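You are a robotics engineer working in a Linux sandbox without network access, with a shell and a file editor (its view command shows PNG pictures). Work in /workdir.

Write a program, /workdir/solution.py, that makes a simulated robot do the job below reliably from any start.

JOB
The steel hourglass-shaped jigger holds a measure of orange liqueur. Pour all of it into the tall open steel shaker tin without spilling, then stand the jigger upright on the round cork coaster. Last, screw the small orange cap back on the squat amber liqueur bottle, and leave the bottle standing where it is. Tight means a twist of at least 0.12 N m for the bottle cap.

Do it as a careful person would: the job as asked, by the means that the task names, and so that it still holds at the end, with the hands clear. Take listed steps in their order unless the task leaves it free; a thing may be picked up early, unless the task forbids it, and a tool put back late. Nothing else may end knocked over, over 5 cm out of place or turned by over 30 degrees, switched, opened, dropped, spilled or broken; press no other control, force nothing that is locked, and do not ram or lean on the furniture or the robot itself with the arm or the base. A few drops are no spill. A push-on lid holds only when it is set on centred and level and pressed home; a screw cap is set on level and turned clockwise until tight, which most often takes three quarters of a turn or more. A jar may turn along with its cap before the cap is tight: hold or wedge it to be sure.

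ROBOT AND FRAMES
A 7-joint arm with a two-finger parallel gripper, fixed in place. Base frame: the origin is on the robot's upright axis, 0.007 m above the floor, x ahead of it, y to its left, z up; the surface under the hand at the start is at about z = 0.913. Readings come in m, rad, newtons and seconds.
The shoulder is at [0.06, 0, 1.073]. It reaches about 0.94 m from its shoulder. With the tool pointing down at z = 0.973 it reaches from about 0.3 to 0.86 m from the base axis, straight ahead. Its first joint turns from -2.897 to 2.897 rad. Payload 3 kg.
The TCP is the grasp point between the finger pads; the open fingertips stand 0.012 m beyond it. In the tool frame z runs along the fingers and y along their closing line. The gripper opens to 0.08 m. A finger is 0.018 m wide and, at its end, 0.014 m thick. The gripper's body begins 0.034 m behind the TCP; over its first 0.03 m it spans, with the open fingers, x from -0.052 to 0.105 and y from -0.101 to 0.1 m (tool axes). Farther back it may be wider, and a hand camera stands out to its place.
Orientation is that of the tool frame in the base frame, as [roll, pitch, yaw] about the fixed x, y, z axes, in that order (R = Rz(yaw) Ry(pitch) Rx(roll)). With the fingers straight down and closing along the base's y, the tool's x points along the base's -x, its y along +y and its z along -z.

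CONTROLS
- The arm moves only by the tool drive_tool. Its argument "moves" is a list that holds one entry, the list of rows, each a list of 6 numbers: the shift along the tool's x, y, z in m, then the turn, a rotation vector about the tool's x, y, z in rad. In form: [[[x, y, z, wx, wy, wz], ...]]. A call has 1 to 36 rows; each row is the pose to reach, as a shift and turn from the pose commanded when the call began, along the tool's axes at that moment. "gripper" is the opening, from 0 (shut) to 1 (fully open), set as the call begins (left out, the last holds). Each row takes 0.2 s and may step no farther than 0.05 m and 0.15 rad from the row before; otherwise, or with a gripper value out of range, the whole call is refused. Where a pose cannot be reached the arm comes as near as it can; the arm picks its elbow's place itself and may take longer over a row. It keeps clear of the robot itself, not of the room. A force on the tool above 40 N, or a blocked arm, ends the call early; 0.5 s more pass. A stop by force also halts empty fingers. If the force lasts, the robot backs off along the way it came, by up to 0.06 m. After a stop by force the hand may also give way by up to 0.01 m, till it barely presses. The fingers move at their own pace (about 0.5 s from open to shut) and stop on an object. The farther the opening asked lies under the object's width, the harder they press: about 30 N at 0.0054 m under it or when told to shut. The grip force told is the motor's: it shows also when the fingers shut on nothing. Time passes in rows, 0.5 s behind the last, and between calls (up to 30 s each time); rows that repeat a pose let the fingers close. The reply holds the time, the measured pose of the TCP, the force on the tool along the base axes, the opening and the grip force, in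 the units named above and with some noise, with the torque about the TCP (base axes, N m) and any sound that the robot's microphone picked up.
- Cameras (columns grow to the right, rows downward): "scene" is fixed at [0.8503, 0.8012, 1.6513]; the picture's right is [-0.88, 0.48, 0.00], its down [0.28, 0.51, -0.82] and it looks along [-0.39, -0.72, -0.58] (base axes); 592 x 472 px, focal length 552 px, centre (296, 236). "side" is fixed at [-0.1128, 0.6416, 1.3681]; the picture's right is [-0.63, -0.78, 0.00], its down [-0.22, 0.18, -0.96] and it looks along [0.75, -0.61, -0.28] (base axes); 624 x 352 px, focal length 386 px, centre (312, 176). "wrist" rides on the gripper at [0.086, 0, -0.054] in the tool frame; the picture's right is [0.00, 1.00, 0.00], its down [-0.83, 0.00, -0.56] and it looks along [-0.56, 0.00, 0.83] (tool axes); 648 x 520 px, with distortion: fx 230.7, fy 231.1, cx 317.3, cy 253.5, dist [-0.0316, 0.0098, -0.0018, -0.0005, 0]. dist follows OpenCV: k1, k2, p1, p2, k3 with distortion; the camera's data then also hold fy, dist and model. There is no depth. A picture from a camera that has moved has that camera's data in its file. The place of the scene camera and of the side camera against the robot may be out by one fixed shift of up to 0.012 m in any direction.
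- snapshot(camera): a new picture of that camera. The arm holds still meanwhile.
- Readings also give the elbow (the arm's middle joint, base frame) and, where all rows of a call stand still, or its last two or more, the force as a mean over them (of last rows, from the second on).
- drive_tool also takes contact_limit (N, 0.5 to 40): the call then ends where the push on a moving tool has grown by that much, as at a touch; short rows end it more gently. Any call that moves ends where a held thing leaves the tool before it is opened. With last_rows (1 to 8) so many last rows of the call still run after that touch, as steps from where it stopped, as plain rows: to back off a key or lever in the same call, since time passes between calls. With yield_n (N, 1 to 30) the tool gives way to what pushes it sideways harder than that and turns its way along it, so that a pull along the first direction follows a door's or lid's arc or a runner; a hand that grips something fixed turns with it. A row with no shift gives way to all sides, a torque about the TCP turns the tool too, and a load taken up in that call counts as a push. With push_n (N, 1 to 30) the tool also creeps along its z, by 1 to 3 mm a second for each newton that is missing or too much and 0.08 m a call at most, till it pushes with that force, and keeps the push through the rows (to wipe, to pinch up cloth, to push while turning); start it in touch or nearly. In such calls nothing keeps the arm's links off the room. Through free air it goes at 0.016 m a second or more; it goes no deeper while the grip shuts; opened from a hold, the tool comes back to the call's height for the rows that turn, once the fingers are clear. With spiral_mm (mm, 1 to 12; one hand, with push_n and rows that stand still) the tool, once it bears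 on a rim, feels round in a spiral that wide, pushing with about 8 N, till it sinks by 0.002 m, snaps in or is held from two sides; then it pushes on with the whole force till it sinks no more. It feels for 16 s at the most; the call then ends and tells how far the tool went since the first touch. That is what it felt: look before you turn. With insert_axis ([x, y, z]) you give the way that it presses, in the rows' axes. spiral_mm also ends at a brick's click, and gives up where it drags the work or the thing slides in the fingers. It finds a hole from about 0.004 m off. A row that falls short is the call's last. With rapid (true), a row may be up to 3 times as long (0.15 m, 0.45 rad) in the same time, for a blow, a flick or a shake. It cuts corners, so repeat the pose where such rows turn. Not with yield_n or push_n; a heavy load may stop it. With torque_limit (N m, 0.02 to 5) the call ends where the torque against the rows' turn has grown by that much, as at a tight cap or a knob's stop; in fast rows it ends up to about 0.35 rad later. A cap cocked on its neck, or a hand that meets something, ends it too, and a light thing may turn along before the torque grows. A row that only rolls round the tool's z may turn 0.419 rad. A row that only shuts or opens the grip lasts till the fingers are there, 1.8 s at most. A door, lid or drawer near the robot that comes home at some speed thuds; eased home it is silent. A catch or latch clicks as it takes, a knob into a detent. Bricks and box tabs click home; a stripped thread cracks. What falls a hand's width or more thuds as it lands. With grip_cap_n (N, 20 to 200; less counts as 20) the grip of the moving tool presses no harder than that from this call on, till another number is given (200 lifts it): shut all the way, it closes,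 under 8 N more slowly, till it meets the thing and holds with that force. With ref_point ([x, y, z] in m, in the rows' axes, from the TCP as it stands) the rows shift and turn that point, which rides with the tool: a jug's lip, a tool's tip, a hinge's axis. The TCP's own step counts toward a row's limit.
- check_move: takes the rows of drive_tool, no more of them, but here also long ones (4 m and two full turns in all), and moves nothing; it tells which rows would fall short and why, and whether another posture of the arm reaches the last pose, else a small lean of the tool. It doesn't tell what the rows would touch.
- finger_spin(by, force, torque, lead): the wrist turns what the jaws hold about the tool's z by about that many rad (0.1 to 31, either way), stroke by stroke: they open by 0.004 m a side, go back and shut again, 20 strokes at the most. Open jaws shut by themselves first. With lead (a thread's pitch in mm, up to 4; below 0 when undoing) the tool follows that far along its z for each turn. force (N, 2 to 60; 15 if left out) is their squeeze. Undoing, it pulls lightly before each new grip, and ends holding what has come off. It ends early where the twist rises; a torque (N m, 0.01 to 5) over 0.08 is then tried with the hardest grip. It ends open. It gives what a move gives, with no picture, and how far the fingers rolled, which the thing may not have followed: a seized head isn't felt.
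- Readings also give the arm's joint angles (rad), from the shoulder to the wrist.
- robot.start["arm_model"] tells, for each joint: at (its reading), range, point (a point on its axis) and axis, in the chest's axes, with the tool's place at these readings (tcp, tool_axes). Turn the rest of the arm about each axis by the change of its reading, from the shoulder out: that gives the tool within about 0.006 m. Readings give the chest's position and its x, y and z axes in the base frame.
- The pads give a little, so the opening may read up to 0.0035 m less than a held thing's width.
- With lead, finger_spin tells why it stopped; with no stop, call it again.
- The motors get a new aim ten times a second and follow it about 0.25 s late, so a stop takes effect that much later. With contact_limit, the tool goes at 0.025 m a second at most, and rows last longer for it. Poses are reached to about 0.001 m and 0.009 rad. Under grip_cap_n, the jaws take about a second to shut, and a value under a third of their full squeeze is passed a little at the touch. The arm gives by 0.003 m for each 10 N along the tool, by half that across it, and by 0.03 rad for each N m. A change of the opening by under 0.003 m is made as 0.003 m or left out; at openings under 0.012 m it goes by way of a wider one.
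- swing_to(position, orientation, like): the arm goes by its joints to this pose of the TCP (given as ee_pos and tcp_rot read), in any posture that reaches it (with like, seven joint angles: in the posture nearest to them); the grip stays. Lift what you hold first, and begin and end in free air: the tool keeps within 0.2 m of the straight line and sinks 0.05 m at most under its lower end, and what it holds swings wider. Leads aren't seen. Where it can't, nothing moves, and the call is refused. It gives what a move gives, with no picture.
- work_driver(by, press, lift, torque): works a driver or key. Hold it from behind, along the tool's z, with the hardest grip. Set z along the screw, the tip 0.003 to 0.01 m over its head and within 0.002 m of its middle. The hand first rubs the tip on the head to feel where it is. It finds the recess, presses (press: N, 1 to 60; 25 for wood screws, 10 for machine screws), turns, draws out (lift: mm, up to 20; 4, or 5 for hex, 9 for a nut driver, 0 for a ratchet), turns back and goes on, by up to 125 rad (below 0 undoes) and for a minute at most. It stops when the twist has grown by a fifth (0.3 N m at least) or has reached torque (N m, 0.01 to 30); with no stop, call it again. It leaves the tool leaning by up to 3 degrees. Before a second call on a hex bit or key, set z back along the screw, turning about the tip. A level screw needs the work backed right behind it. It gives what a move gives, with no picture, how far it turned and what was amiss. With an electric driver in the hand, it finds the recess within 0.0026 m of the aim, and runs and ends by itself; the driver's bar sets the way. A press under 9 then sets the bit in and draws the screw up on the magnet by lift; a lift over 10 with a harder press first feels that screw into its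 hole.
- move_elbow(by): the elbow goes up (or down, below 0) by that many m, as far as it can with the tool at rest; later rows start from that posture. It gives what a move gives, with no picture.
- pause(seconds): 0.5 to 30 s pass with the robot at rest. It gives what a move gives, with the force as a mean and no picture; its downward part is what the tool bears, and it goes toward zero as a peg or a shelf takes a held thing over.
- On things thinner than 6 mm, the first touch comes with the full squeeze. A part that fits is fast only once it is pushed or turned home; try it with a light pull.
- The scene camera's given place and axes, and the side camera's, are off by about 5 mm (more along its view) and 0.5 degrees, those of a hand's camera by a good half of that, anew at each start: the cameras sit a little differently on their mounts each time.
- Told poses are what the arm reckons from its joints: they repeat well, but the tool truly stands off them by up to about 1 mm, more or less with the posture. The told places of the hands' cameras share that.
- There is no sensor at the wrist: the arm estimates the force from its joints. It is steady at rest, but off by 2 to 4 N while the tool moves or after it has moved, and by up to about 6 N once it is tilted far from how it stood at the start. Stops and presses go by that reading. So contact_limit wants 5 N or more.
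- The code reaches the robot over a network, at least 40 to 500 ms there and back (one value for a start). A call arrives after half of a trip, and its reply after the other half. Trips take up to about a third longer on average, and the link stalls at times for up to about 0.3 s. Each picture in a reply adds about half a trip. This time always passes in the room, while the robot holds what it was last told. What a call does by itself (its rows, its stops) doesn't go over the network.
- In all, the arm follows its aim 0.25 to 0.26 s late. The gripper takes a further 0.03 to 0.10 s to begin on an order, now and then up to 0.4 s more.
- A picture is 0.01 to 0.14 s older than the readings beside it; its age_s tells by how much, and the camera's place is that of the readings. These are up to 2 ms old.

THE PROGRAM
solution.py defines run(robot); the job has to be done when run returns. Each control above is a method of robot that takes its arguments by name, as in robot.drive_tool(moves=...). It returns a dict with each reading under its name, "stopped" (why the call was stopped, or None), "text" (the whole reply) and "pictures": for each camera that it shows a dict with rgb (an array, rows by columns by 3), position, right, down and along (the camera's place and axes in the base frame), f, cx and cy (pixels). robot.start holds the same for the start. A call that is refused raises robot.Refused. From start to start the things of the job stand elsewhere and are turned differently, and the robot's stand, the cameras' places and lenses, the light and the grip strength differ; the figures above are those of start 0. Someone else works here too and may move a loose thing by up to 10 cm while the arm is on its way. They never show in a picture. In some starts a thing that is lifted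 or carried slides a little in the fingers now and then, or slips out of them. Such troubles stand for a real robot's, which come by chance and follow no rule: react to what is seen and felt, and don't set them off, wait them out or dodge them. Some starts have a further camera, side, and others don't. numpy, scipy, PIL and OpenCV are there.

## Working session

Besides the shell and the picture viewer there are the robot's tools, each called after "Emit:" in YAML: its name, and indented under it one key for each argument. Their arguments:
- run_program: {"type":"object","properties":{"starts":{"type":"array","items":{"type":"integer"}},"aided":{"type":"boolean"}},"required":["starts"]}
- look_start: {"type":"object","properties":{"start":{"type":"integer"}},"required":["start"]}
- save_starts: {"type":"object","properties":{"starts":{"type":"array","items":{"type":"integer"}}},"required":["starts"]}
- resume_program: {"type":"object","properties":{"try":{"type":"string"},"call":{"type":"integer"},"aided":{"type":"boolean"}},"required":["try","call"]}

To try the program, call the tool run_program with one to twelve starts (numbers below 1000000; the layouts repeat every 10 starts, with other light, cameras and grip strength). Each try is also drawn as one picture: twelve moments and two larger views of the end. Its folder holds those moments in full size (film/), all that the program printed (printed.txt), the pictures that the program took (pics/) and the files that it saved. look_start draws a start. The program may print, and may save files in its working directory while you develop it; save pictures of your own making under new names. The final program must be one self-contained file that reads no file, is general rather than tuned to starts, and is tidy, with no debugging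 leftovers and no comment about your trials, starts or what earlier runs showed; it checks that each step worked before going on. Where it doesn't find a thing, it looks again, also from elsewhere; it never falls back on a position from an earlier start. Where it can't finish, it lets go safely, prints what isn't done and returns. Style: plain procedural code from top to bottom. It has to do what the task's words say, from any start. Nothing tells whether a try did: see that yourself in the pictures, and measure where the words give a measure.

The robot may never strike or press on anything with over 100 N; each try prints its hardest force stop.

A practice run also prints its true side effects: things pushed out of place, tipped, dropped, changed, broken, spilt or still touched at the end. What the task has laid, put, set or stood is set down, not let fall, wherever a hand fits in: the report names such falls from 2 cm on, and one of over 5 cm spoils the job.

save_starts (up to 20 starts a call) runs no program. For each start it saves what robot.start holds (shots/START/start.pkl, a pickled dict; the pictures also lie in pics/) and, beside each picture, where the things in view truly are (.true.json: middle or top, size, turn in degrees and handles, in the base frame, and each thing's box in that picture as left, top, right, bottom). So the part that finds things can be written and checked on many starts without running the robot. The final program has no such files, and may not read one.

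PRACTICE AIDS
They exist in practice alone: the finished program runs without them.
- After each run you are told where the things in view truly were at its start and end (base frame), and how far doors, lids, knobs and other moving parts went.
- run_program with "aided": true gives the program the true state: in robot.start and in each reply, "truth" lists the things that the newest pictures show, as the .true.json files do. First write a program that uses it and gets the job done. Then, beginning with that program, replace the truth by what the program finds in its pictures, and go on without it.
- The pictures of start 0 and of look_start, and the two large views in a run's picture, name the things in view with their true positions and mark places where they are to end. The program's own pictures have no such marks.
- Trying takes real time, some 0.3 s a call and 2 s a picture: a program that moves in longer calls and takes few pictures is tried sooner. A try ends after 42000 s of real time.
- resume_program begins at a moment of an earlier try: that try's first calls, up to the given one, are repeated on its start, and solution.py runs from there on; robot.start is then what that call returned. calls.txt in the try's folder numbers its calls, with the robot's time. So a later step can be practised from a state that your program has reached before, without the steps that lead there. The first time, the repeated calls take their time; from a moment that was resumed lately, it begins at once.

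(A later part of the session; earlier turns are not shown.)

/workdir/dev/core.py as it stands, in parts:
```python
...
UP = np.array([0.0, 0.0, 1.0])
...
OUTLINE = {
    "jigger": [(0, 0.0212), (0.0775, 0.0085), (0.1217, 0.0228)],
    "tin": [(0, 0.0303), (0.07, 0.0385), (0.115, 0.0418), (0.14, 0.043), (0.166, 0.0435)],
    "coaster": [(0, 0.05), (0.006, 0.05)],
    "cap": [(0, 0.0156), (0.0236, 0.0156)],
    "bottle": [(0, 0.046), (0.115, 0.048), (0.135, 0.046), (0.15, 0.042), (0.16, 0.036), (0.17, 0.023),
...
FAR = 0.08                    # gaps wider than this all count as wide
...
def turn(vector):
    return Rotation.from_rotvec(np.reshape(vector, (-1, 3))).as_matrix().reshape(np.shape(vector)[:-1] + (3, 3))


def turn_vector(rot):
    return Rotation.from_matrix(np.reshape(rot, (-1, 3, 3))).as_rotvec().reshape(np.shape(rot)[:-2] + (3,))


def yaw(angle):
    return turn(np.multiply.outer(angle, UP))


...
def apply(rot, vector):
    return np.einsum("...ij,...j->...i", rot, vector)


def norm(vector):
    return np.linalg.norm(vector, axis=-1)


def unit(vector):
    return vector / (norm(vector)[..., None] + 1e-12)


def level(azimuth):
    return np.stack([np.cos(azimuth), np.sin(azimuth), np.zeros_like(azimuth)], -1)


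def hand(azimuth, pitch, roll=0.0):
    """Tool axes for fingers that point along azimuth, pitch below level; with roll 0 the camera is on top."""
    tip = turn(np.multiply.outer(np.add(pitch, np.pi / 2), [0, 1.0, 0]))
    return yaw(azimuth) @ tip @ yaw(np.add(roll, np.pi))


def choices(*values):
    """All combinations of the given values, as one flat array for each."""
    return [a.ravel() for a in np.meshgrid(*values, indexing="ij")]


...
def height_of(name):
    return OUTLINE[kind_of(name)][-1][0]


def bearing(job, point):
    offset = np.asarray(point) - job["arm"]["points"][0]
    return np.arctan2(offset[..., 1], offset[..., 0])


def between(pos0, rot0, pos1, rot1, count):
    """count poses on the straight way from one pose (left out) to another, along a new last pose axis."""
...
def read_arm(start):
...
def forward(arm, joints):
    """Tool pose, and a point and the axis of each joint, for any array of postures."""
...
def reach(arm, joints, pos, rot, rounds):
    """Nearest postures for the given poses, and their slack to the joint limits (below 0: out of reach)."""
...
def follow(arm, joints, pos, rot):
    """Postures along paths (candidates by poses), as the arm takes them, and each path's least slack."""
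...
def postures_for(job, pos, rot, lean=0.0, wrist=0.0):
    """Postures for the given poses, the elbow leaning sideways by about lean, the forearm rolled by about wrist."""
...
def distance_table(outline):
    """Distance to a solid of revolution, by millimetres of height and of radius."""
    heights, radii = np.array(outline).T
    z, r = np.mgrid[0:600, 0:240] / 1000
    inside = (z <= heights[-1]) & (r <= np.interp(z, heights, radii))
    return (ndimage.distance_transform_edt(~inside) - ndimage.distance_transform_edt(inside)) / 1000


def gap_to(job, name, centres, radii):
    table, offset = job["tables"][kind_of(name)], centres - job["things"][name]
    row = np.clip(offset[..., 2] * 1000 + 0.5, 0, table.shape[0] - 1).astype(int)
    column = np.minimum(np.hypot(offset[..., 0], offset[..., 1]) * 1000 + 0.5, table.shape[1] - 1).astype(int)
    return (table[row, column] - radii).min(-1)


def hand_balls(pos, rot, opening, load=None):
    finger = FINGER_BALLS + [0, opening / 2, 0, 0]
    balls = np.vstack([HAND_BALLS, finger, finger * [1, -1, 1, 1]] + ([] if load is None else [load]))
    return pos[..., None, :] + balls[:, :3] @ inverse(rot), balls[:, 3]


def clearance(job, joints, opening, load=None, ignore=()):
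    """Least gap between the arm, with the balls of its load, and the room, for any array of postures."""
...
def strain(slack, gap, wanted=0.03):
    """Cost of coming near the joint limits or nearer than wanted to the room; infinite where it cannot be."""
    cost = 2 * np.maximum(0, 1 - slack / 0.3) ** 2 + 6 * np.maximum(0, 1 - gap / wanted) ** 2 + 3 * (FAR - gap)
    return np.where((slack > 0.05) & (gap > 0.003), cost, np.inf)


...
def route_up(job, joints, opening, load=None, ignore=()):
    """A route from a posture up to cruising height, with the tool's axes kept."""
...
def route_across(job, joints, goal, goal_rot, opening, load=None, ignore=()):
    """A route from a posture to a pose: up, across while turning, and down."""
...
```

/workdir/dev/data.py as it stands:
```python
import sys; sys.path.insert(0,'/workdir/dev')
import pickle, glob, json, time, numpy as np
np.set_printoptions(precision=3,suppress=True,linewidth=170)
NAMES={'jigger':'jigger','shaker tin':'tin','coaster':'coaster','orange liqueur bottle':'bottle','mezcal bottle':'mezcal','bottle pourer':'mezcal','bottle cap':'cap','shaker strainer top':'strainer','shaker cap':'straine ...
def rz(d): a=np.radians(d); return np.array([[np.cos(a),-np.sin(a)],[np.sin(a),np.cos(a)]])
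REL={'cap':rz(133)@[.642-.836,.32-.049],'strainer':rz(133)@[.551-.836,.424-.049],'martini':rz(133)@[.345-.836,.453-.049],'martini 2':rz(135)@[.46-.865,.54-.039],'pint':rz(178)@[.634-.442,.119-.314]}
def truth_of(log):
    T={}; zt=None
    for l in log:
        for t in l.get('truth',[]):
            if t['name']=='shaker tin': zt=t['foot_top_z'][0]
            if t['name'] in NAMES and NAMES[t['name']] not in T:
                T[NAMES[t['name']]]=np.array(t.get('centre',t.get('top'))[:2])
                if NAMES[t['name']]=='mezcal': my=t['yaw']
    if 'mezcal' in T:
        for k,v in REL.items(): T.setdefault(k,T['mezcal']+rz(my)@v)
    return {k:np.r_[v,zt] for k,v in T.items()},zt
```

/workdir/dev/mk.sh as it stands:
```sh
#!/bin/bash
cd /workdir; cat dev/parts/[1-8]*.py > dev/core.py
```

```bash
cd /workdir && cat > dev/parts/60_plan.py <<'E'


# ---------------------------------------------------------------- planning the jigger's way

PAD = np.array([0, 0, 0.002])  # middle of the finger pads in the tool frame
WAIST = 0.0745                 # height on the jigger at which the pads bear on both of its cones
TILTS = np.radians([0, 0, 7, 15, 25, 35, 45, 55, 65, 75, 85, 95, 105, 115])


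def hold_of(name, place, pos, rot):
    """How a thing that stands at place sits in the tool frame."""
    return {"name": name, "foot": (place - pos) @ rot, "axis": UP @ rot}


def load_of(hold):
    heights, radii = np.array(OUTLINE[hold["name"]]).T
    z = np.linspace(0.006, heights[-1] - 0.006, int(heights[-1] / 0.015) + 1)
    return np.c_[hold["foot"] + np.outer(z, hold["axis"]), np.interp(z, heights, radii) + 0.002]


def uprighted(hold, rot):
    """The tool axes nearest to rot with which the held thing stands upright."""
    lean = np.cross(rot @ hold["axis"], UP)
    return turn(unit(lean) * np.arctan2(norm(lean), UP @ rot @ hold["axis"])) @ rot


def stand_off(pos, rot, distance):
    """The point back and above pos from which the open hand comes onto the jigger."""
    return pos + distance * unit(UP - 0.9 * unit(rot[..., 2] * [1, 1, 0]))


def path_cost(job, joints, pos, rot, opening, load=None, ignore=(), wanted=0.03):
    """Strain along each of the paths, and the postures at their ends."""
    postures, slack = follow(job["arm"], joints, pos, rot)
    gap = np.zeros(len(pos))
    gap[slack > 0] = clearance(job, postures[slack > 0], opening, load, ignore).min(1)
    return strain(slack, gap, wanted), postures[:, -1]


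def postures_after(job, joints, pos, rot):
    """Roughly the postures in which the arm would arrive at the poses, and the cost of the way."""
    pos0, rot0 = forward(job["arm"], joints)[:2]
    way, axes = between(pos0, rot0, pos, rot, 20)
    postures, slack = follow(job["arm"], joints, way + np.outer(0.08 * np.sin(np.arange(1, 21) * np.pi / 20), UP), axes)
    return postures[:, -1], strain(slack, FAR) + 0.15 * norm(turn_vector(rot0.T @ rot))


def pour_shapes(job, hold):
    """Ways to tip the jigger with its lip low over the tin: TCP places from the tin's foot, tool axes, costs."""
    toward, drift, spin = choices(np.radians(np.arange(-120, 121, 30)), [-0.5, 0, 0.5], [-0.5, 0, 0.5])
    upright = uprighted(hold, hand(0.0, 0.3))
    tipping = turn(level(toward + np.pi / 2)[:, None] * TILTS[:, None])
    rot = yaw(np.outer(drift, TILTS)) @ tipping @ yaw(np.outer(spin, TILTS)) @ upright
    flow = level(toward[:, None] + np.outer(drift, TILTS))
    top, radius = OUTLINE["jigger"][-1]
    lip = rot @ (hold["foot"] + top * hold["axis"]) + radius * (np.cos(TILTS)[:, None] * flow - np.outer(np.sin(TILTS), UP))
    short = np.r_[0.065, 0.034, 0.022, np.full(len(TILTS) - 3, 0.012)]  # how far the lip stays short of the tin's axis
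    pos = height_of("tin") * UP - short[:, None] * flow - lip
    heights = np.arange(0.02, 0.17, 0.005)
    centres, radii = hand_balls(pos + job["things"]["tin"], rot, 0.02, load_of(hold))
    clear = np.stack([gap_to(job, "tin", centres + height * UP, radii) > 0.011 for height in heights], -1)
    drop = heights[np.argmax(clear, -1)]
    steps = np.abs(np.subtract.outer(np.arange(len(TILTS)), np.arange(len(TILTS))))
    drop = np.max(drop[:, None, :] - 0.02 * np.maximum(steps - 0.5, 0), -1)
    cost = 25 * drop[:, 4:11].mean(1) + 0.2 * (np.abs(drift) + np.abs(spin))
    return pos + drop[..., None] * UP, rot, cost


def plan_pour(job, joints, hold, shapes):
    """The best pour to follow on a posture: its cost, TCP places, tool axes and first posture."""
    pos, rot, cost = shapes
    round_tin = yaw(bearing(job, job["things"]["tin"]) + np.linspace(-2, 2, 21))
    first, way_cost = postures_after(job, joints, job["things"]["tin"] + round_tin @ [-0.08, 0, 0.27], round_tin @ rot[0, 0])
    side, shape = choices(np.flatnonzero(np.isfinite(way_cost)), np.arange(len(cost)))
    if not len(side):
        return np.inf, None, None, None
    pos, rot = job["things"]["tin"] + apply(round_tin[side, None], pos[shape]), round_tin[side, None] @ rot[shape]
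    first = reach(job["arm"], first[side], pos[:, 0], rot[:, 0], 4)[0]
    cost = way_cost[side] + cost[shape] + path_cost(job, first, pos, rot, 0.02, load_of(hold), ("jigger", "tin"))[0]
    for best in np.argsort(cost)[:20]:
        postures = follow(job["arm"], first[best], pos[best:best + 1], rot[best:best + 1])[0]
        if clearance(job, postures, 0.02, load_of(hold), ("jigger",)).min() > 0.009:
            return cost[best], pos[best], rot[best], first[best]
    return np.inf, None, None, None


def plan_set_down(job, joints, hold, place):
    """The best pose to stand the jigger at place and leave it: its cost, TCP place and tool axes."""
    rot = yaw(bearing(job, place) + np.linspace(-2.4, 2.4, 33)) @ uprighted(hold, hand(0.0, 0.3))
    pos = place - rot @ hold["foot"]
    above, way_cost = postures_after(job, joints, pos + 0.1 * UP, rot)
    down_cost, down = path_cost(job, above, *between(pos + 0.05 * UP, rot, pos, rot, 3), 0.08, None, ("jigger", "coaster"))
    away_cost = path_cost(job, down, *between(pos, rot, stand_off(pos, rot, 0.08), rot, 4), 0.08, None, ("jigger",))[0]
    cost = way_cost + np.maximum(down_cost, away_cost)
    best = np.argmin(cost)
    return cost[best], pos[best], rot[best]


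def distinct_best(cost, postures, count):
    """Indices of the cheapest postures that differ clearly from each other."""
    picked = []
    for i in np.argsort(cost):
        if np.isinf(cost[i]) or len(picked) == count:
            break
        if all(np.abs(postures[i] - postures[k])[3:].max() > 0.35 for k in picked):
            picked.append(i)
    return picked


def plan_jigger_grip(job, to_pour):
    """The posture, standing off the jigger, from which gripping, pouring and setting down go best."""
    jigger, coaster = job["things"]["jigger"], job["things"]["coaster"] + height_of("coaster") * UP
    azimuth, lean, wrist = choices(np.linspace(-2.2, 2.2, 23), [-1, 0, 1], [-2.3, -1.3, 0, 1.3, 2.3])
    plans = []
    for pitch in (0.52, 0.35, 0.18):
        rot = hand(bearing(job, jigger) + azimuth, pitch)
        pos = jigger + WAIST * UP - rot @ PAD
        gripping, slack = postures_for(job, pos, rot, lean, wrist)
        cost, ready = path_cost(job, gripping, *between(pos - 0.001 * UP, rot, stand_off(pos, rot, 0.08), rot, 5),
                                0.08, None, ("jigger",))
        cost = np.maximum(cost, strain(slack, clearance(job, gripping, 0.08, None, ("jigger",))))
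        cost += 2 * np.maximum(0, job["counter"] + 0.4 - forward(job["arm"], gripping)[2][:, 3, 2])
        hold = hold_of("jigger", jigger, pos[0], rot[0])
        shapes = pour_shapes(job, hold) if to_pour else None
        for i in distinct_best(cost, gripping, 8):
            pour_cost, after = plan_pour(job, gripping[i], hold, shapes)[::3] if to_pour else (0, gripping[i])
            if np.isfinite(pour_cost):
                plans.append((cost[i] + pour_cost + plan_set_down(job, after, hold, coaster)[0], ready[i], pitch, cost[i], pour_cost))
    job["dbg"] = sorted(plans, key=lambda plan: plan[0])
    for cost, ready, *_ in sorted(plans, key=lambda plan: plan[0]):
        if np.isfinite(cost + route_up(job, ready, 0.08)[0]):
            return ready
    raise RuntimeError("there is no clear way to take the jigger")
E
dev/mk.sh; cat >> dev/data.py <<'E'
def layouts():
    L={}
    for f in sorted(glob.glob('/workdir/runs/007_*/e3.pkl')):
        L[int(f.split('start')[1][:-7])]=truth_of(pickle.load(open(f,'rb')))
    T,zt=L[7]; L[17]=({k:np.r_[rz(45)@(v[:2]-T['jigger'][:2])+[.139,.45],zt] for k,v in T.items()},zt)
    return L
def offline_job(T,zt):
    import core
    s=pickle.load(open('/workdir/shots/3/start.pkl','rb'))
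    return dict(now=s,arm=core.read_arm(s),things=dict(T),counter=zt,tables={k:core.distance_table(v) for k,v in core.OUTLINE.items()})
E
cat > dev/t_plan.py <<'E'
from data import *
from core import *
import multiprocessing as mp
def one(a):
    k,(T,zt)=a; job=offline_job(T,zt); t=time.time()
    try: q=plan_jigger_grip(job,True)
    except RuntimeError as e: return f'{k} {e} {len(job["dbg"])}'
    p,R=forward(job['arm'],q)[:2]; g=T['jigger']+WAIST*UP-R@PAD; qg=reach(job['arm'],q,g,R,8)[0]; hold=hold_of('jigger',T['jigger'],g,R)
    ql=reach(job['arm'],qg,g+.04*UP,R,8)[0]
    c,P,Rs,f=plan_pour(job,ql,hold,pour_shapes(job,hold)); r1=route_across(job,ql,P[0],Rs[0],.02,load_of(hold),('jigger',))
    lip=(P+Rs@(hold['foot']+.1217*hold['axis']))[:,2]-.0228*np.sin(TILTS)-zt-.166
    c2,p2,R2=plan_set_down(job,r1[2],hold,T['coaster']+.006*UP); r2=route_across(job,r1[2],p2+.04*UP,R2,.02,load_of(hold),('jigger',))
    return f"{k:2} {time.time()-t:.0f}s n={len(job['dbg'])} best {[tuple(round(float(x),1) for x in (d[0],)+d[2:]) for d in job['dbg'][:2]]} q {qg.round(1)} routes {r1[0]:.1f} {r2[0]:.1f}\n     lip {(lip*1e3).round().astype(int)}"
print('\n'.join(mp.Pool(2).map(one,layouts().items())))
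E
export OMP_NUM_THREADS=1 OPENBLAS_NUM_THREADS=1; python3 dev/t_plan.py
```

```text
 0 3s n=3 best [(2.8, 0.5, 0.7, 1.7), (5.2, 0.5, 3.2, 1.7)] q [ 0.6  0.7  0.   1.5 -1.2  1.2 -1.1] routes 1.7 1.0
     lip [140 150 145 135 125 105  85  65  45  25  20  20  20  25]
 1 8s n=24 best [(2.0, 0.3, 0.1, 1.8), (2.1, 0.2, 0.1, 1.8)] q [ 1.7  0.5 -0.4  1.9 -1.   1.5 -0.8] routes 0.8 1.2
     lip [140 150 145 135 125 105  85  65  45  25  20  20  20  20]
11 8s n=24 best [(2.1, 0.3, 0.1, 1.9), (2.1, 0.5, 0.1, 1.9)] q [ 1.9  0.3 -0.5  2.1 -1.3  1.1 -0.8] routes 0.9 1.2
     lip [140 150 145 135 125 105  85  65  45  25  20  20  20  20]
19 8s n=24 best [(2.1, 0.5, 0.1, 1.9), (2.1, 0.5, 0.1, 1.9)] q [-1.  -0.6  1.   2.7  1.8  1.3  0.9] routes 0.9 1.3
     lip [140 150 145 135 125 105  85  65  45  25  20  20  20  25]
 2 8s n=24 best [(2.0, 0.3, 0.1, 1.7), (2.0, 0.5, 0.1, 1.8)] q [-0.7  0.3  1.   2.3 -2.4  0.8 -0.7] routes 0.7 1.2
     lip [140 150 145 135 125 105  85  65  45  25  20  20  20  20]
 4 6s n=19 best [(2.1, 0.3, 0.1, 1.7), (2.1, 0.3, 0.1, 1.7)] q [ 1.6  0.4 -1.1  2.2 -2.4  0.4 -0.2] routes 0.9 1.6
     lip [140 150 145 135 125 105  85  65  45  25  20  20  20  20]
 5 7s n=24 best [(2.1, 0.5, 0.1, 1.8), (2.1, 0.5, 0.1, 1.8)] q [ 1.2  0.4 -1.1  2.1 -2.2  0.2 -0.5] routes 1.0 1.4
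     lip [140 150 145 135 125 105  85  65  45  25  20  20  20  30]
53 6s n=24 best [(2.0, 0.5, 0.1, 1.7), (2.0, 0.5, 0.1, 1.7)] q [ 1.4  0.2 -1.3  2.3 -2.2  0.3 -0.6] routes 0.9 1.4
     lip [140 150 145 135 125 105  85  65  45  25  20  20  20  30]
 6 6s n=22 best [(2.0, 0.5, 0.1, 1.8), (2.0, 0.3, 0.1, 1.8)] q [-1.1  0.2  1.4  2.4  1.7  0.8  0.7] routes 0.9 2.0
     lip [140 150 145 135 125 105  85  65  45  25  20  20  20  20]
 7 8s n=24 best [(2.2, 0.3, 0.1, 2.0), (2.2, 0.3, 0.1, 2.0)] q [ 1.7  0.4 -0.4  2.  -1.   1.5 -0.8] routes 1.0 1.3
     lip [140 150 145 135 125 105  85  65  45  25  20  20  20  20]
 8 6s n=18 best [(2.5, 0.5, 0.3, 2.0), (2.9, 0.5, 0.1, 2.6)] q [ 1.5  0.3 -0.9  2.2  1.9  0.8  0.9] routes 2.0 1.8
     lip [140 150 145 135 125 105  85  65  45  25  20  20  20  30]
17 8s n=23 best [(2.2, 0.2, 0.1, 1.8), (2.2, 0.5, 0.1, 1.9)] q [ 1.1  0.4  0.7  2.1 -1.1  2.  -0.5] routes 0.9 1.6
     lip [140 150 145 135 125 105  85  65  45  25  20  20  20  20]
```

```bash
cd /workdir && ls && ls dev dev/parts runs && cat dev/mk.sh && cat dev/parts/10_head.py dev/parts/20_arm.py
```

```text
dev
pics
runs
shots
solution.py
start0
dev:
calib.py
core.py
data.py
e1.py
e2.py
e3.py
fing.py
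lay.py
lib0.py
m.py
mk.sh
ov.py
ov_scene_0.png
ov_scene_12.png
ov_scene_16.png
ov_scene_4.png
ov_scene_8.png
ov_side_0.png
ov_side_12.png
ov_side_16.png
ov_side_4.png
ov_side_8.png
ov_wrist_0.png
ov_wrist_12.png
ov_wrist_16.png
ov_wrist_4.png
ov_wrist_8.png
ovl.py
parts
t_col.py
t_find.py
t_fing.py
t_plan.py
t_prof.py
t_z.py
z.png
z.py
z2.png

dev/parts:
10_head.py
20_arm.py
30_move.py
40_see.py
50_find.py
60_plan.py

runs:
004_start0
005_start9
006_start21
006_start38
006_start53
006_start54
007_start0
007_start1
007_start11
007_start17
007_start19
007_start2
007_start4
007_start5
007_start53
007_start6
007_start7
007_start8
#!/bin/bash
cd /workdir; cat dev/parts/[1-8]*.py > dev/core.py
"""Pour the jigger into the shaker tin, stand it on the coaster, and cap the liqueur bottle.

Every thing on the counter is a solid of revolution of known outline. The hand camera finds
them, paths are checked against them with a model of the arm, and each step is looked at or
felt before the next one begins. A thing's place is the middle of its foot, in the base frame.
"""
import cv2
import numpy as np
from scipy import ndimage
from scipy.optimize import least_squares
from scipy.spatial.transform import Rotation

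UP = np.array([0.0, 0.0, 1.0])

# Outlines as (height, radius), from the foot up.
OUTLINE = {
    "jigger": [(0, 0.0212), (0.0775, 0.0085), (0.1217, 0.0228)],
    "tin": [(0, 0.0303), (0.07, 0.0385), (0.115, 0.0418), (0.14, 0.043), (0.166, 0.0435)],
    "coaster": [(0, 0.05), (0.006, 0.05)],
    "cap": [(0, 0.0156), (0.0236, 0.0156)],
    "bottle": [(0, 0.046), (0.115, 0.048), (0.135, 0.046), (0.15, 0.042), (0.16, 0.036), (0.17, 0.023),
               (0.177, 0.0143), (0.193, 0.0143), (0.194, 0.0125), (0.218, 0.0125)],
    "mezcal": [(0, 0.037), (0.21, 0.038), (0.235, 0.034), (0.25, 0.025), (0.265, 0.015), (0.355, 0.016),
               (0.415, 0.028)],
    "strainer": [(0, 0.0465), (0.043, 0.044), (0.056, 0.028), (0.097, 0.029)],
    "martini": [(0, 0.036), (0.005, 0.036), (0.012, 0.01), (0.088, 0.01), (0.165, 0.055)],
    "pint": [(0, 0.03), (0.15, 0.0425)],
}

# The hand as balls (x, y, z, radius) in the tool frame: body, camera, box and wrist.
HAND_BALLS = np.array(
    [(0, y, -0.054, 0.022) for y in np.linspace(-0.081, 0.081, 11)]
    + [(0, y, -0.078, 0.028) for y in np.linspace(-0.077, 0.077, 7)]
    + [(0, y, -0.103, 0.034) for y in np.linspace(-0.073, 0.073, 5)]
    + [(x, y, -0.044, 0.012) for x in (-0.008, 0.008) for y in (-0.091, 0.091)]
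    + [(0.095, 0, -0.067, 0.023), (0.058, 0, -0.086, 0.014), (-0.033, 0, -0.062, 0.031)]
    + [(0, 0, -0.135, 0.052), (0, 0, -0.18, 0.055), (0, 0, -0.235, 0.058), (0, -0.065, -0.125, 0.034)])
FINGER_BALLS = np.array([(0, 0.007, 0.003, 0.011), (0, 0.012, -0.011, 0.012), (0, 0.016, -0.026, 0.014)])
# The forearm as balls (along it from the wrist, along the wrist's hinge, radius).
FOREARM_BALLS = np.array([(0, 0, 0.058), (0, 0.075, 0.06), (-0.07, 0.085, 0.042), (-0.13, 0.07, 0.042),
                          (-0.19, 0.025, 0.06), (-0.25, 0, 0.062), (-0.31, 0, 0.064)])
MAST = (-0.174, 0.175, 0.03)  # x, y and radius of the mast on the robot's stand
CRUISE = 0.5                  # at this height over the counter the hand is above everything
FAR = 0.08                    # gaps wider than this all count as wide


# ---------------------------------------------------------------- geometry

def turn(vector):
    return Rotation.from_rotvec(np.reshape(vector, (-1, 3))).as_matrix().reshape(np.shape(vector)[:-1] + (3, 3))


def turn_vector(rot):
    return Rotation.from_matrix(np.reshape(rot, (-1, 3, 3))).as_rotvec().reshape(np.shape(rot)[:-2] + (3,))


def yaw(angle):
    return turn(np.multiply.outer(angle, UP))


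def inverse(rot):
    return np.swapaxes(rot, -1, -2)


def apply(rot, vector):
    return np.einsum("...ij,...j->...i", rot, vector)


def norm(vector):
    return np.linalg.norm(vector, axis=-1)


def unit(vector):
    return vector / (norm(vector)[..., None] + 1e-12)


def level(azimuth):
    return np.stack([np.cos(azimuth), np.sin(azimuth), np.zeros_like(azimuth)], -1)


def hand(azimuth, pitch, roll=0.0):
    """Tool axes for fingers that point along azimuth, pitch below level; with roll 0 the camera is on top."""
    tip = turn(np.multiply.outer(np.add(pitch, np.pi / 2), [0, 1.0, 0]))
    return yaw(azimuth) @ tip @ yaw(np.add(roll, np.pi))


def choices(*values):
    """All combinations of the given values, as one flat array for each."""
    return [a.ravel() for a in np.meshgrid(*values, indexing="ij")]


def kind_of(name):
    return name.split()[0]


def height_of(name):
    return OUTLINE[kind_of(name)][-1][0]


def bearing(job, point):
    offset = np.asarray(point) - job["arm"]["points"][0]
    return np.arctan2(offset[..., 1], offset[..., 0])


def between(pos0, rot0, pos1, rot1, count):
    """count poses on the straight way from one pose (left out) to another, along a new last pose axis."""
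    share = np.arange(1, count + 1)[:, None] / count
    pos = pos0[..., None, :] + share * (pos1 - pos0)[..., None, :]
    rot = rot0[..., None, :, :] @ turn(share * turn_vector(inverse(rot0) @ rot1)[..., None, :])
    shape = np.broadcast_shapes(pos.shape[:-1], rot.shape[:-2])
    return np.broadcast_to(pos, shape + (3,)), np.broadcast_to(rot, shape + (3, 3))


# ---------------------------------------------------------------- model of the arm

def read_arm(start):
    model = start["arm_model"]
    chest, frame = np.array(start["chest position"]), np.array(start["chest axes"])
    axes = unit(np.array(model["axis"]) @ frame)
    return {"at": np.array(model["at"]), "range": np.array(model["range"]).T, "axes": axes,
            "cross": np.cross(np.eye(3), axes[:, None]), "points": np.array(model["point"]) @ frame + chest,
            "tcp": np.array(model["tcp"]) @ frame + chest,
            "rot": turn(turn_vector((np.array(model["tool_axes"]) @ frame).T))}


def forward(arm, joints):
    """Tool pose, and a point and the axis of each joint, for any array of postures."""
    rot, shift, points, axes = np.eye(3), np.zeros(joints.shape[:-1] + (3,)), [], []
    for j in range(7):
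        points.append(rot @ arm["points"][j] + shift)
        angle, cross = (joints[..., j] - arm["at"][j])[..., None, None], arm["cross"][j]
        rot = rot @ (np.eye(3) + np.sin(angle) * cross + (1 - np.cos(angle)) * (cross @ cross))
        axes.append(rot @ arm["axes"][j])
        shift = points[-1] - rot @ arm["points"][j]
    return rot @ arm["tcp"] + shift, rot @ arm["rot"], np.stack(points, -2), np.stack(axes, -2)


def reach(arm, joints, pos, rot, rounds):
    """Nearest postures for the given poses, and their slack to the joint limits (below 0: out of reach)."""
    for i in range(rounds + 1):
        tcp, axes_now, points, axes = forward(arm, joints)
        miss = np.concatenate([pos - tcp, 0.3 * turn_vector(rot @ inverse(axes_now))], -1)
        if i == rounds:
            break
        jac = np.concatenate([np.cross(axes, tcp[..., None, :] - points), 0.3 * axes], -1)
        step = (jac @ np.linalg.solve(inverse(jac) @ jac + 2e-5 * np.eye(6), miss[..., None]))[..., 0]
        joints = np.clip(joints + step / np.maximum(1, np.abs(step).max(-1, keepdims=True) / 0.25), *arm["range"])
    slack = np.minimum(joints - arm["range"][0], arm["range"][1] - joints).min(-1)
    slack = np.minimum(slack, joints[..., 3] - 0.55)  # the elbow is stretched a little below this angle
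    return joints, np.where(norm(miss) < 0.002, slack, -1.0)


def follow(arm, joints, pos, rot):
    """Postures along paths (candidates by poses), as the arm takes them, and each path's least slack."""
    joints = np.broadcast_to(joints, (len(pos), 7))
    postures, least = [], np.full(len(pos), np.inf)
    for i in range(pos.shape[1]):
        joints, slack = reach(arm, joints, pos[:, i], rot[:, i], 3)
        postures.append(joints)
        least = np.minimum(least, slack)
    return np.stack(postures, 1), least


def postures_for(job, pos, rot, lean=0.0, wrist=0.0):
    """Postures for the given poses, the elbow leaning sideways by about lean, the forearm rolled by about wrist."""
    toward = bearing(job, pos - 0.2 * rot[..., 2])
    joints = np.zeros(np.shape(toward) + (7,)) + [0, 0.4, 0, 1.7, 0, 0.7, 0]
    joints[..., 0], joints[..., 2], joints[..., 4] = toward - 0.85 * lean, lean, wrist
    twist = inverse(forward(job["arm"], joints)[1]) @ rot
    angle = np.arctan2(twist[..., 1, 0] - twist[..., 0, 1], twist[..., 0, 0] + twist[..., 1, 1])
    middle = job["arm"]["range"][:, 6].mean()
    joints[..., 6] = (angle - middle + np.pi) % (2 * np.pi) - np.pi + middle
    return reach(job["arm"], joints, pos, rot, 22)


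def distance_table(outline):
    """Distance to a solid of revolution, by millimetres of height and of radius."""
    heights, radii = np.array(outline).T
    z, r = np.mgrid[0:600, 0:240] / 1000
    inside = (z <= heights[-1]) & (r <= np.interp(z, heights, radii))
    return (ndimage.distance_transform_edt(~inside) - ndimage.distance_transform_edt(inside)) / 1000


def gap_to(job, name, centres, radii):
    table, offset = job["tables"][kind_of(name)], centres - job["things"][name]
    row = np.clip(offset[..., 2] * 1000 + 0.5, 0, table.shape[0] - 1).astype(int)
    column = np.minimum(np.hypot(offset[..., 0], offset[..., 1]) * 1000 + 0.5, table.shape[1] - 1).astype(int)
    return (table[row, column] - radii).min(-1)


def hand_balls(pos, rot, opening, load=None):
    finger = FINGER_BALLS + [0, opening / 2, 0, 0]
    balls = np.vstack([HAND_BALLS, finger, finger * [1, -1, 1, 1]] + ([] if load is None else [load]))
    return pos[..., None, :] + balls[:, :3] @ inverse(rot), balls[:, 3]


def clearance(job, joints, opening, load=None, ignore=()):
    """Least gap between the arm, with the balls of its load, and the room, for any array of postures."""
    pos, rot, points, axes = forward(job["arm"], joints)
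    centres, radii = hand_balls(pos, rot, opening, load)
    forearm = points[..., 5:6, :] + FOREARM_BALLS[:, :2] @ axes[..., 4:6, :]
    elbow = points[..., 3:4, :] + np.array([[-0.055], [0.055]]) * axes[..., 3:4, :]
    centres = np.concatenate([elbow, forearm, centres], -2)
    radii = np.concatenate([[0.07, 0.07], FOREARM_BALLS[:, 2], radii])
    body = 2 + len(FOREARM_BALLS) + len(HAND_BALLS)  # fingers and load may come down to the counter
    gap = (centres[..., :body, 2] - radii[:body]).min(-1) - job["counter"] + 0.008
    gap = np.minimum(gap, (norm(centres[..., :2] - MAST[:2]) - radii).min(-1) - MAST[2])
    for name in job["things"]:
        if name not in ignore:
            gap = np.minimum(gap, gap_to(job, name, centres, radii))
    return np.minimum(gap, FAR)


def strain(slack, gap, wanted=0.03):
    """Cost of coming near the joint limits or nearer than wanted to the room; infinite where it cannot be."""
    cost = 2 * np.maximum(0, 1 - slack / 0.3) ** 2 + 6 * np.maximum(0, 1 - gap / wanted) ** 2 + 3 * (FAR - gap)
    return np.where((slack > 0.05) & (gap > 0.003), cost, np.inf)
```

```bash
cd /workdir && cat dev/parts/30_move.py dev/parts/40_see.py
```

```text
# ---------------------------------------------------------------- moving

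def tool(job):
    return np.array(job["now"]["ee_pos"]), Rotation.from_euler("xyz", job["now"]["tcp_rot"]).as_matrix()


def joints_now(job):
    return np.array(job["now"]["joint angles"])


def send(job, pos, rot, **options):
    """Drive through base-frame poses, one a row. Tells whether the call ran to its end."""
    pos0, rot0 = tool(job)
    rows = np.hstack([(pos - pos0) @ rot0, turn_vector(rot0.T @ rot)])
    job["now"] = job["robot"].drive_tool(moves=[rows.tolist()], **options)
    return not job["now"]["stopped"]


def glide(job, pos, rot, speed=0.2, spin=0.65, **options):
    """Go straight to a pose, easing in and out. Tells whether it got there unhindered."""
    while True:
        pos0, rot0 = tool(job)
        twist = turn_vector(rot0.T @ rot)
        rows = max(norm(pos - pos0) / speed, norm(twist) / spin) / 0.2 * np.pi / 2
        parts = int(rows / 34) + 1
        count = int(rows / parts) + 2
        share = (1 - np.cos(np.pi * np.minimum(np.arange(1, count + 2) / count, 1)))[:, None] / 2 / parts
        if not send(job, pos0 + share * (pos - pos0), rot0 @ turn(share * twist), **options):
            return False
        if norm(tool(job)[0] - pos0 - (pos - pos0) / parts) > 0.01:
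            return False
        if parts == 1:
            return True


def set_jaws(job, opening, rows=4, **options):
    job["now"] = job["robot"].drive_tool(moves=[[[0.0] * 6] * rows], gripper=opening / 0.08, **options)


def best_route(job, joints, stops, opening, load, ignore):
    """The best of candidate routes, each a list of stops (positions, axes). Gives cost, stops and last posture."""
    count = len(stops[0][0])
    pos, rot = forward(job["arm"], joints)[:2]
    first_gap = clearance(job, joints, opening, load, ignore)
    slack, gaps, length = np.full(count, np.inf), [], 0
    for pos1, rot1 in stops:
        steps = int(max(np.max(norm(pos1 - pos)) / 0.025, np.max(norm(turn_vector(inverse(rot) @ rot1))) / 0.1)) + 1
        postures, least = follow(job["arm"], joints, *between(pos, rot, pos1, rot1, steps))
        gaps.append(clearance(job, postures, opening, load, ignore))
        crowding = np.mean(np.maximum(0, 1 - gaps[-1] / 0.05) ** 2, 1)
        length = length + (norm(pos1 - pos) + 0.1 * norm(turn_vector(inverse(rot) @ rot1))) * (1 + 40 * crowding)
        slack, joints, pos, rot = np.minimum(slack, least), postures[:, -1], pos1, rot1
    gaps = np.hstack(gaps)
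    cost = length + strain(slack, gaps.min(1) + max(0, 0.005 - first_gap))
    best = np.argmin(cost)
    return cost[best], [(p[best], np.broadcast_to(r, (count, 3, 3))[best]) for p, r in stops], joints[best]


def raised(job, pos, rise, back):
    """Points higher than pos by rise, though not over cruising height, and nearer the robot by back."""
    point = pos - np.multiply.outer(back, level(bearing(job, pos)))
    point[..., 2] = np.maximum(pos[2], np.minimum(pos[2] + rise, job["counter"] + CRUISE))
    return point


def route_up(job, joints, opening, load=None, ignore=()):
    """A route from a posture up to cruising height, with the tool's axes kept."""
    pos, rot = forward(job["arm"], joints)[:2]
    out = norm((pos - job["arm"]["points"][0])[:2])
    rise, back, aside, radius = choices([0.02, 0.1, 0.2, 0.3], [0, 0.06, 0.15], [0, -0.08, 0.08], [0.4, 0.5, 0.6, 0.7])
    aside = np.outer(aside, level(bearing(job, pos) + np.pi / 2))
    stops = [(raised(job, pos, rise, back) + aside, rot), (raised(job, pos, 1.0, out - radius) + aside, rot)]
    return best_route(job, joints, stops, opening, load, ignore)


def route_across(job, joints, goal, goal_rot, opening, load=None, ignore=()):
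    """A route from a posture to a pose: up, across while turning, and down."""
    pos, rot = forward(job["arm"], joints)[:2]
    rise, back0, back1, bend, early = choices([0, 0.06, 0.14, 0.24, 0.4], [0, 0.1], [0, 0.12], [0, 0.12, -0.1], [0.1, 0.5, 0.9])
    top = max(pos[2], goal[2]) + rise
    first, last = raised(job, pos, top - pos[2], back0), raised(job, goal, top - goal[2], back1)
    middle = (first + last) / 2 - bend[:, None] * level(bearing(job, (first + last) / 2))
    half_turned = rot @ turn(np.outer(early, turn_vector(rot.T @ goal_rot)))
    stops = [(first, rot), (middle, half_turned), (last, goal_rot), (goal + 0 * last, goal_rot)]
    return best_route(job, joints, stops, opening, load, ignore)


def travel(job, stops, **pace):
    for pos, rot in stops:
        pos0, rot0 = tool(job)
        if norm(pos - pos0) > 0.003 or norm(turn_vector(rot0.T @ rot)) > 0.015:
            if not glide(job, pos, rot, **pace):
                raise RuntimeError("the arm was held up on its way")


def go_up(job, load=None, ignore=()):
    if tool(job)[0][2] < job["counter"] + CRUISE - 0.02:
        cost, stops, _ = route_up(job, joints_now(job), job["now"]["opening"], load, ignore)
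        if np.isinf(cost):
            raise RuntimeError("there is no clear way up")
        travel(job, stops)


def swing(job, joints):
    """Change to another posture at cruising height, in short swings that stay over everything."""
    arm, start = job["arm"], joints_now(job)
    count = int(np.max(np.abs(joints - start) * [1, 1, 1, 1, 1, 1, 0.5]) / 0.7) + 1
    way = np.linspace(start, joints, count + 1)
    pos, rot = forward(arm, way)[:2]
    for extra in (0.0, 0.05, 0.1, 0.15):
        pos[1:-1, 2] = np.maximum(pos[1:-1, 2], job["counter"] + CRUISE + extra)
        way = reach(arm, way, pos, rot, 10)[0]
        gaps = clearance(job, np.linspace(way[:-1], way[1:], 12, axis=1).reshape(-1, 7), job["now"]["opening"])
        if gaps.min() >= 0.8 * min(gaps[0], gaps[-1], 0.04):
            break
    else:
        raise RuntimeError("there is no clear way across")
    for posture in way[1:]:
        pos, rot = forward(arm, posture)[:2]
        job["now"] = job["robot"].swing_to(position=pos.tolist(), like=posture.tolist(),
                                           orientation=Rotation.from_matrix(rot).as_euler("xyz").tolist())


def go_to_posture(job, joints):
    """With an empty hand: go up, swing over, and come down into the given posture."""
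    cost, stops, high = route_up(job, joints, job["now"]["opening"])
    if np.isinf(cost):
        raise RuntimeError("there is no clear way down")
    go_up(job)
    swing(job, high)
    travel(job, stops[-2::-1] + [forward(job["arm"], joints)[:2]])


# ---------------------------------------------------------------- pictures

# Where the hand camera is meant to sit in the tool frame, and its right, down and along as columns.
MOUNT = np.array([0.08745, 0.0, -0.0533])
MOUNT_AXES = np.array([[0, -0.82693, -0.5623], [1, 0, 0], [0, -0.5623, 0.82693]])
# Straight edges of an open finger and of the hand's body, from end to end, in mm of the tool frame.
FINGER_EDGES = np.array([
    [(7.15, 41.50, 10.09), (7.22, 48.50, 10.17)], [(8.94, 48.91, -4.84), (8.91, 48.80, 7.16)],
    [(7.12, 47.72, -6.15), (-6.88, 47.69, -6.17)], [(-8.62, 41.00, -5.85), (-8.67, 46.50, -5.96)],
    [(8.91, 53.78, -4.84), (8.87, 53.65, 6.66)], [(9.03, 56.01, -7.83), (10.46, 63.99, -21.95)],
    [(-8.86, 48.20, -7.82), (-10.00, 54.67, -18.69)], [(-8.70, 39.86, -4.97), (-8.70, 39.81, -0.77)],
    [(10.54, 64.58, -24.04), (10.49, 64.56, -32.24)], [(15.99, 3.00, -35.09), (16.00, 60.00, -35.05)]]) / 1000


def project(view, points):
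    """Pixels of base-frame points; those behind or far beside the camera land outside the picture."""
    local = (points - view["pos"]) @ view["rot"]
    depth = np.maximum(local[..., 2], 0.3 * norm(local[..., :2]) + 1e-9)
    x, y = local[..., 0] / depth, local[..., 1] / depth
    k1, k2, p1, p2, k3 = view["dist"]
    r = x * x + y * y
    gain = 1 + r * (k1 + r * (k2 + r * k3))
    bent = np.stack([x * gain + 2 * p1 * x * y + p2 * (r + 2 * x * x),
                     y * gain + 2 * p2 * x * y + p1 * (r + 2 * y * y)], -1)
    return bent * view["focal"] + view["centre"]


def sample(image, pixels):
    flat = pixels.reshape(-1, 2).astype(np.float32)
    grid = np.pad(flat, ((0, 256 - len(flat) % 256), (0, 0))).reshape(-1, 256, 2)
    values = cv2.remap(image, grid, None, cv2.INTER_LINEAR)
    return values.reshape((-1,) + image.shape[2:])[:len(flat)].reshape(pixels.shape[:-1] + image.shape[2:])


def edge_tensor(rgb, blur):
    """Colour gradients as (strength, then the two parts that tell their doubled direction)."""
    smooth = np.sqrt(cv2.GaussianBlur(rgb, (0, 0), blur) + 0.02)
    gx, gy = (cv2.Scharr(smooth, -1, *order, scale=np.hypot(blur, 1) / 32) for order in ((1, 0), (0, 1)))
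    return np.dstack([(gx * gx + gy * gy).mean(2), (gx * gx - gy * gy).mean(2), (2 * gx * gy).mean(2)])


def edge_field(tensor):
    """Direction of the edges, of length near 1 on any clear edge."""
    return tensor[..., 1:] / (tensor[..., :1] + 0.012 ** 2)


def make_view(picture):
    rgb = np.asarray(picture["rgb"], np.float32) / 255
    axes = turn(turn_vector(np.array([picture["right"], picture["down"], picture["along"]]).T))
    view = {"rgb": rgb, "told": (np.array(picture["position"]), axes), "pos": np.array(picture["position"]), "rot": axes,
            "focal": np.array([picture["f"], picture.get("fy", picture["f"])]),
            "centre": np.array([picture["cx"], picture["cy"]]), "dist": picture.get("dist", np.zeros(5)),
            "tensor": edge_tensor(rgb, 0.7), "open": np.ones(rgb.shape[:2], np.float32)}
    view["field"] = edge_field(edge_tensor(rgb, 1.0))
    return view


def remount(view, pos, rot, error):
    return dict(view, pos=pos + rot @ error[:3], rot=rot @ turn(error[3:]))


def normals_of(view, points, tangents):
    along = unit(project(view, points + 0.0005 * tangents) - project(view, points))
    return along[..., ::-1] * [1, -1]


def doubled(normals):
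    return np.stack([normals[..., 0] ** 2 - normals[..., 1] ** 2, 2 * normals[..., 0] * normals[..., 1]], -1)


def edge_support(view, points, tangents, shifts):
    """For each shift of the points: how well edges run along them, summed, and how many are in view."""
    pixels = project(view, points + shifts[:, None])
    seen = sample(view["open"], pixels)
    agree = (sample(view["field"], pixels) * doubled(normals_of(view, points, tangents))).sum(-1)
    return (agree * seen).sum(1), seen.sum(1)


def nearest_edges(view, points, tangents, span):
    """The edge that runs along each point within span pixels: its pixel, its normal and its weight."""
    pixels, normals = project(view, points), normals_of(view, points, tangents)
    offsets = np.arange(-span - 1, span + 1.01, 0.25)
    tensor = sample(view["tensor"], pixels[:, None] + offsets[:, None] * normals[:, None])
    power = np.maximum(0, (tensor[..., 1:] * doubled(normals)[:, None]).sum(-1))
    power = np.sqrt(ndimage.gaussian_filter1d(power, 1.6, axis=1, mode="nearest"))
    before, at, after = power[:, :-2], power[:, 1:-1], power[:, 2:]
    merit = (at > before) * (at >= after) * at ** 2 / (at ** 2 + 0.025 ** 2)
    pick = np.arange(len(points)), np.argmax(merit * np.exp(-0.5 * (offsets[1:-1] / span) ** 2), 1)
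    fraction = (before - after)[pick] / np.minimum((before - 2 * at + after)[pick], -1e-9) / 2
    found = pixels + (offsets[1:-1][pick[1]] + 0.25 * np.clip(fraction, -1, 1))[:, None] * normals
    return found, normals, merit[pick] * (sample(view["open"], found) > 0.99)


def fit_edges(model, guess, spread, spans=(3, 2, 1.5)):
    """Parameters near guess at which model(parameters), a list of (view, points, tangents), lies on edges."""
    values = guess
    for span in spans:
        targets = [nearest_edges(*part, span) for part in model(values)]

        def misfit(trial):
            parts = []
            for (view, points, _), (found, normals, weight) in zip(model(trial), targets):
                miss = ((project(view, points) - found) * normals).sum(1) / (0.35 * span)
                parts.append(np.sign(miss) * np.sqrt(weight * np.log1p(miss ** 2)))
            return np.concatenate(parts + [(trial - guess) / spread])

        values = least_squares(misfit, values, x_scale=0.001, xtol=1e-6, ftol=1e-4, max_nfev=15).x
    return values


def finger_edges():
    ends = np.vstack([FINGER_EDGES, FINGER_EDGES * [1, -1, 1]])
    points = np.linspace(ends[:, 0], ends[:, 1], 7, axis=1).reshape(-1, 3)
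    return points, np.repeat(unit(ends[:, 1] - ends[:, 0]), 7, 0)


def mount_error(views):
    """How the hand camera sits off its told place (shift, then turn), from the open fingers in its pictures."""
    points, tangents = finger_edges()
    shifts = np.stack(choices(np.arange(-11, 12), np.arange(-11, 12), np.arange(-15, 16)), 1) / 1000
    support = sum(edge_support(remount(view, MOUNT, MOUNT_AXES, np.zeros(6)), points[::2], tangents[::2],
                               -shifts @ MOUNT_AXES.T)[0] for view in views)
    return fit_edges(lambda error: [(remount(view, MOUNT, MOUNT_AXES, error), points, tangents) for view in views],
                     np.r_[shifts[np.argmax(support)], 0, 0, 0], np.repeat([0.01, 0.003], 3) / np.sqrt(len(views)))
```

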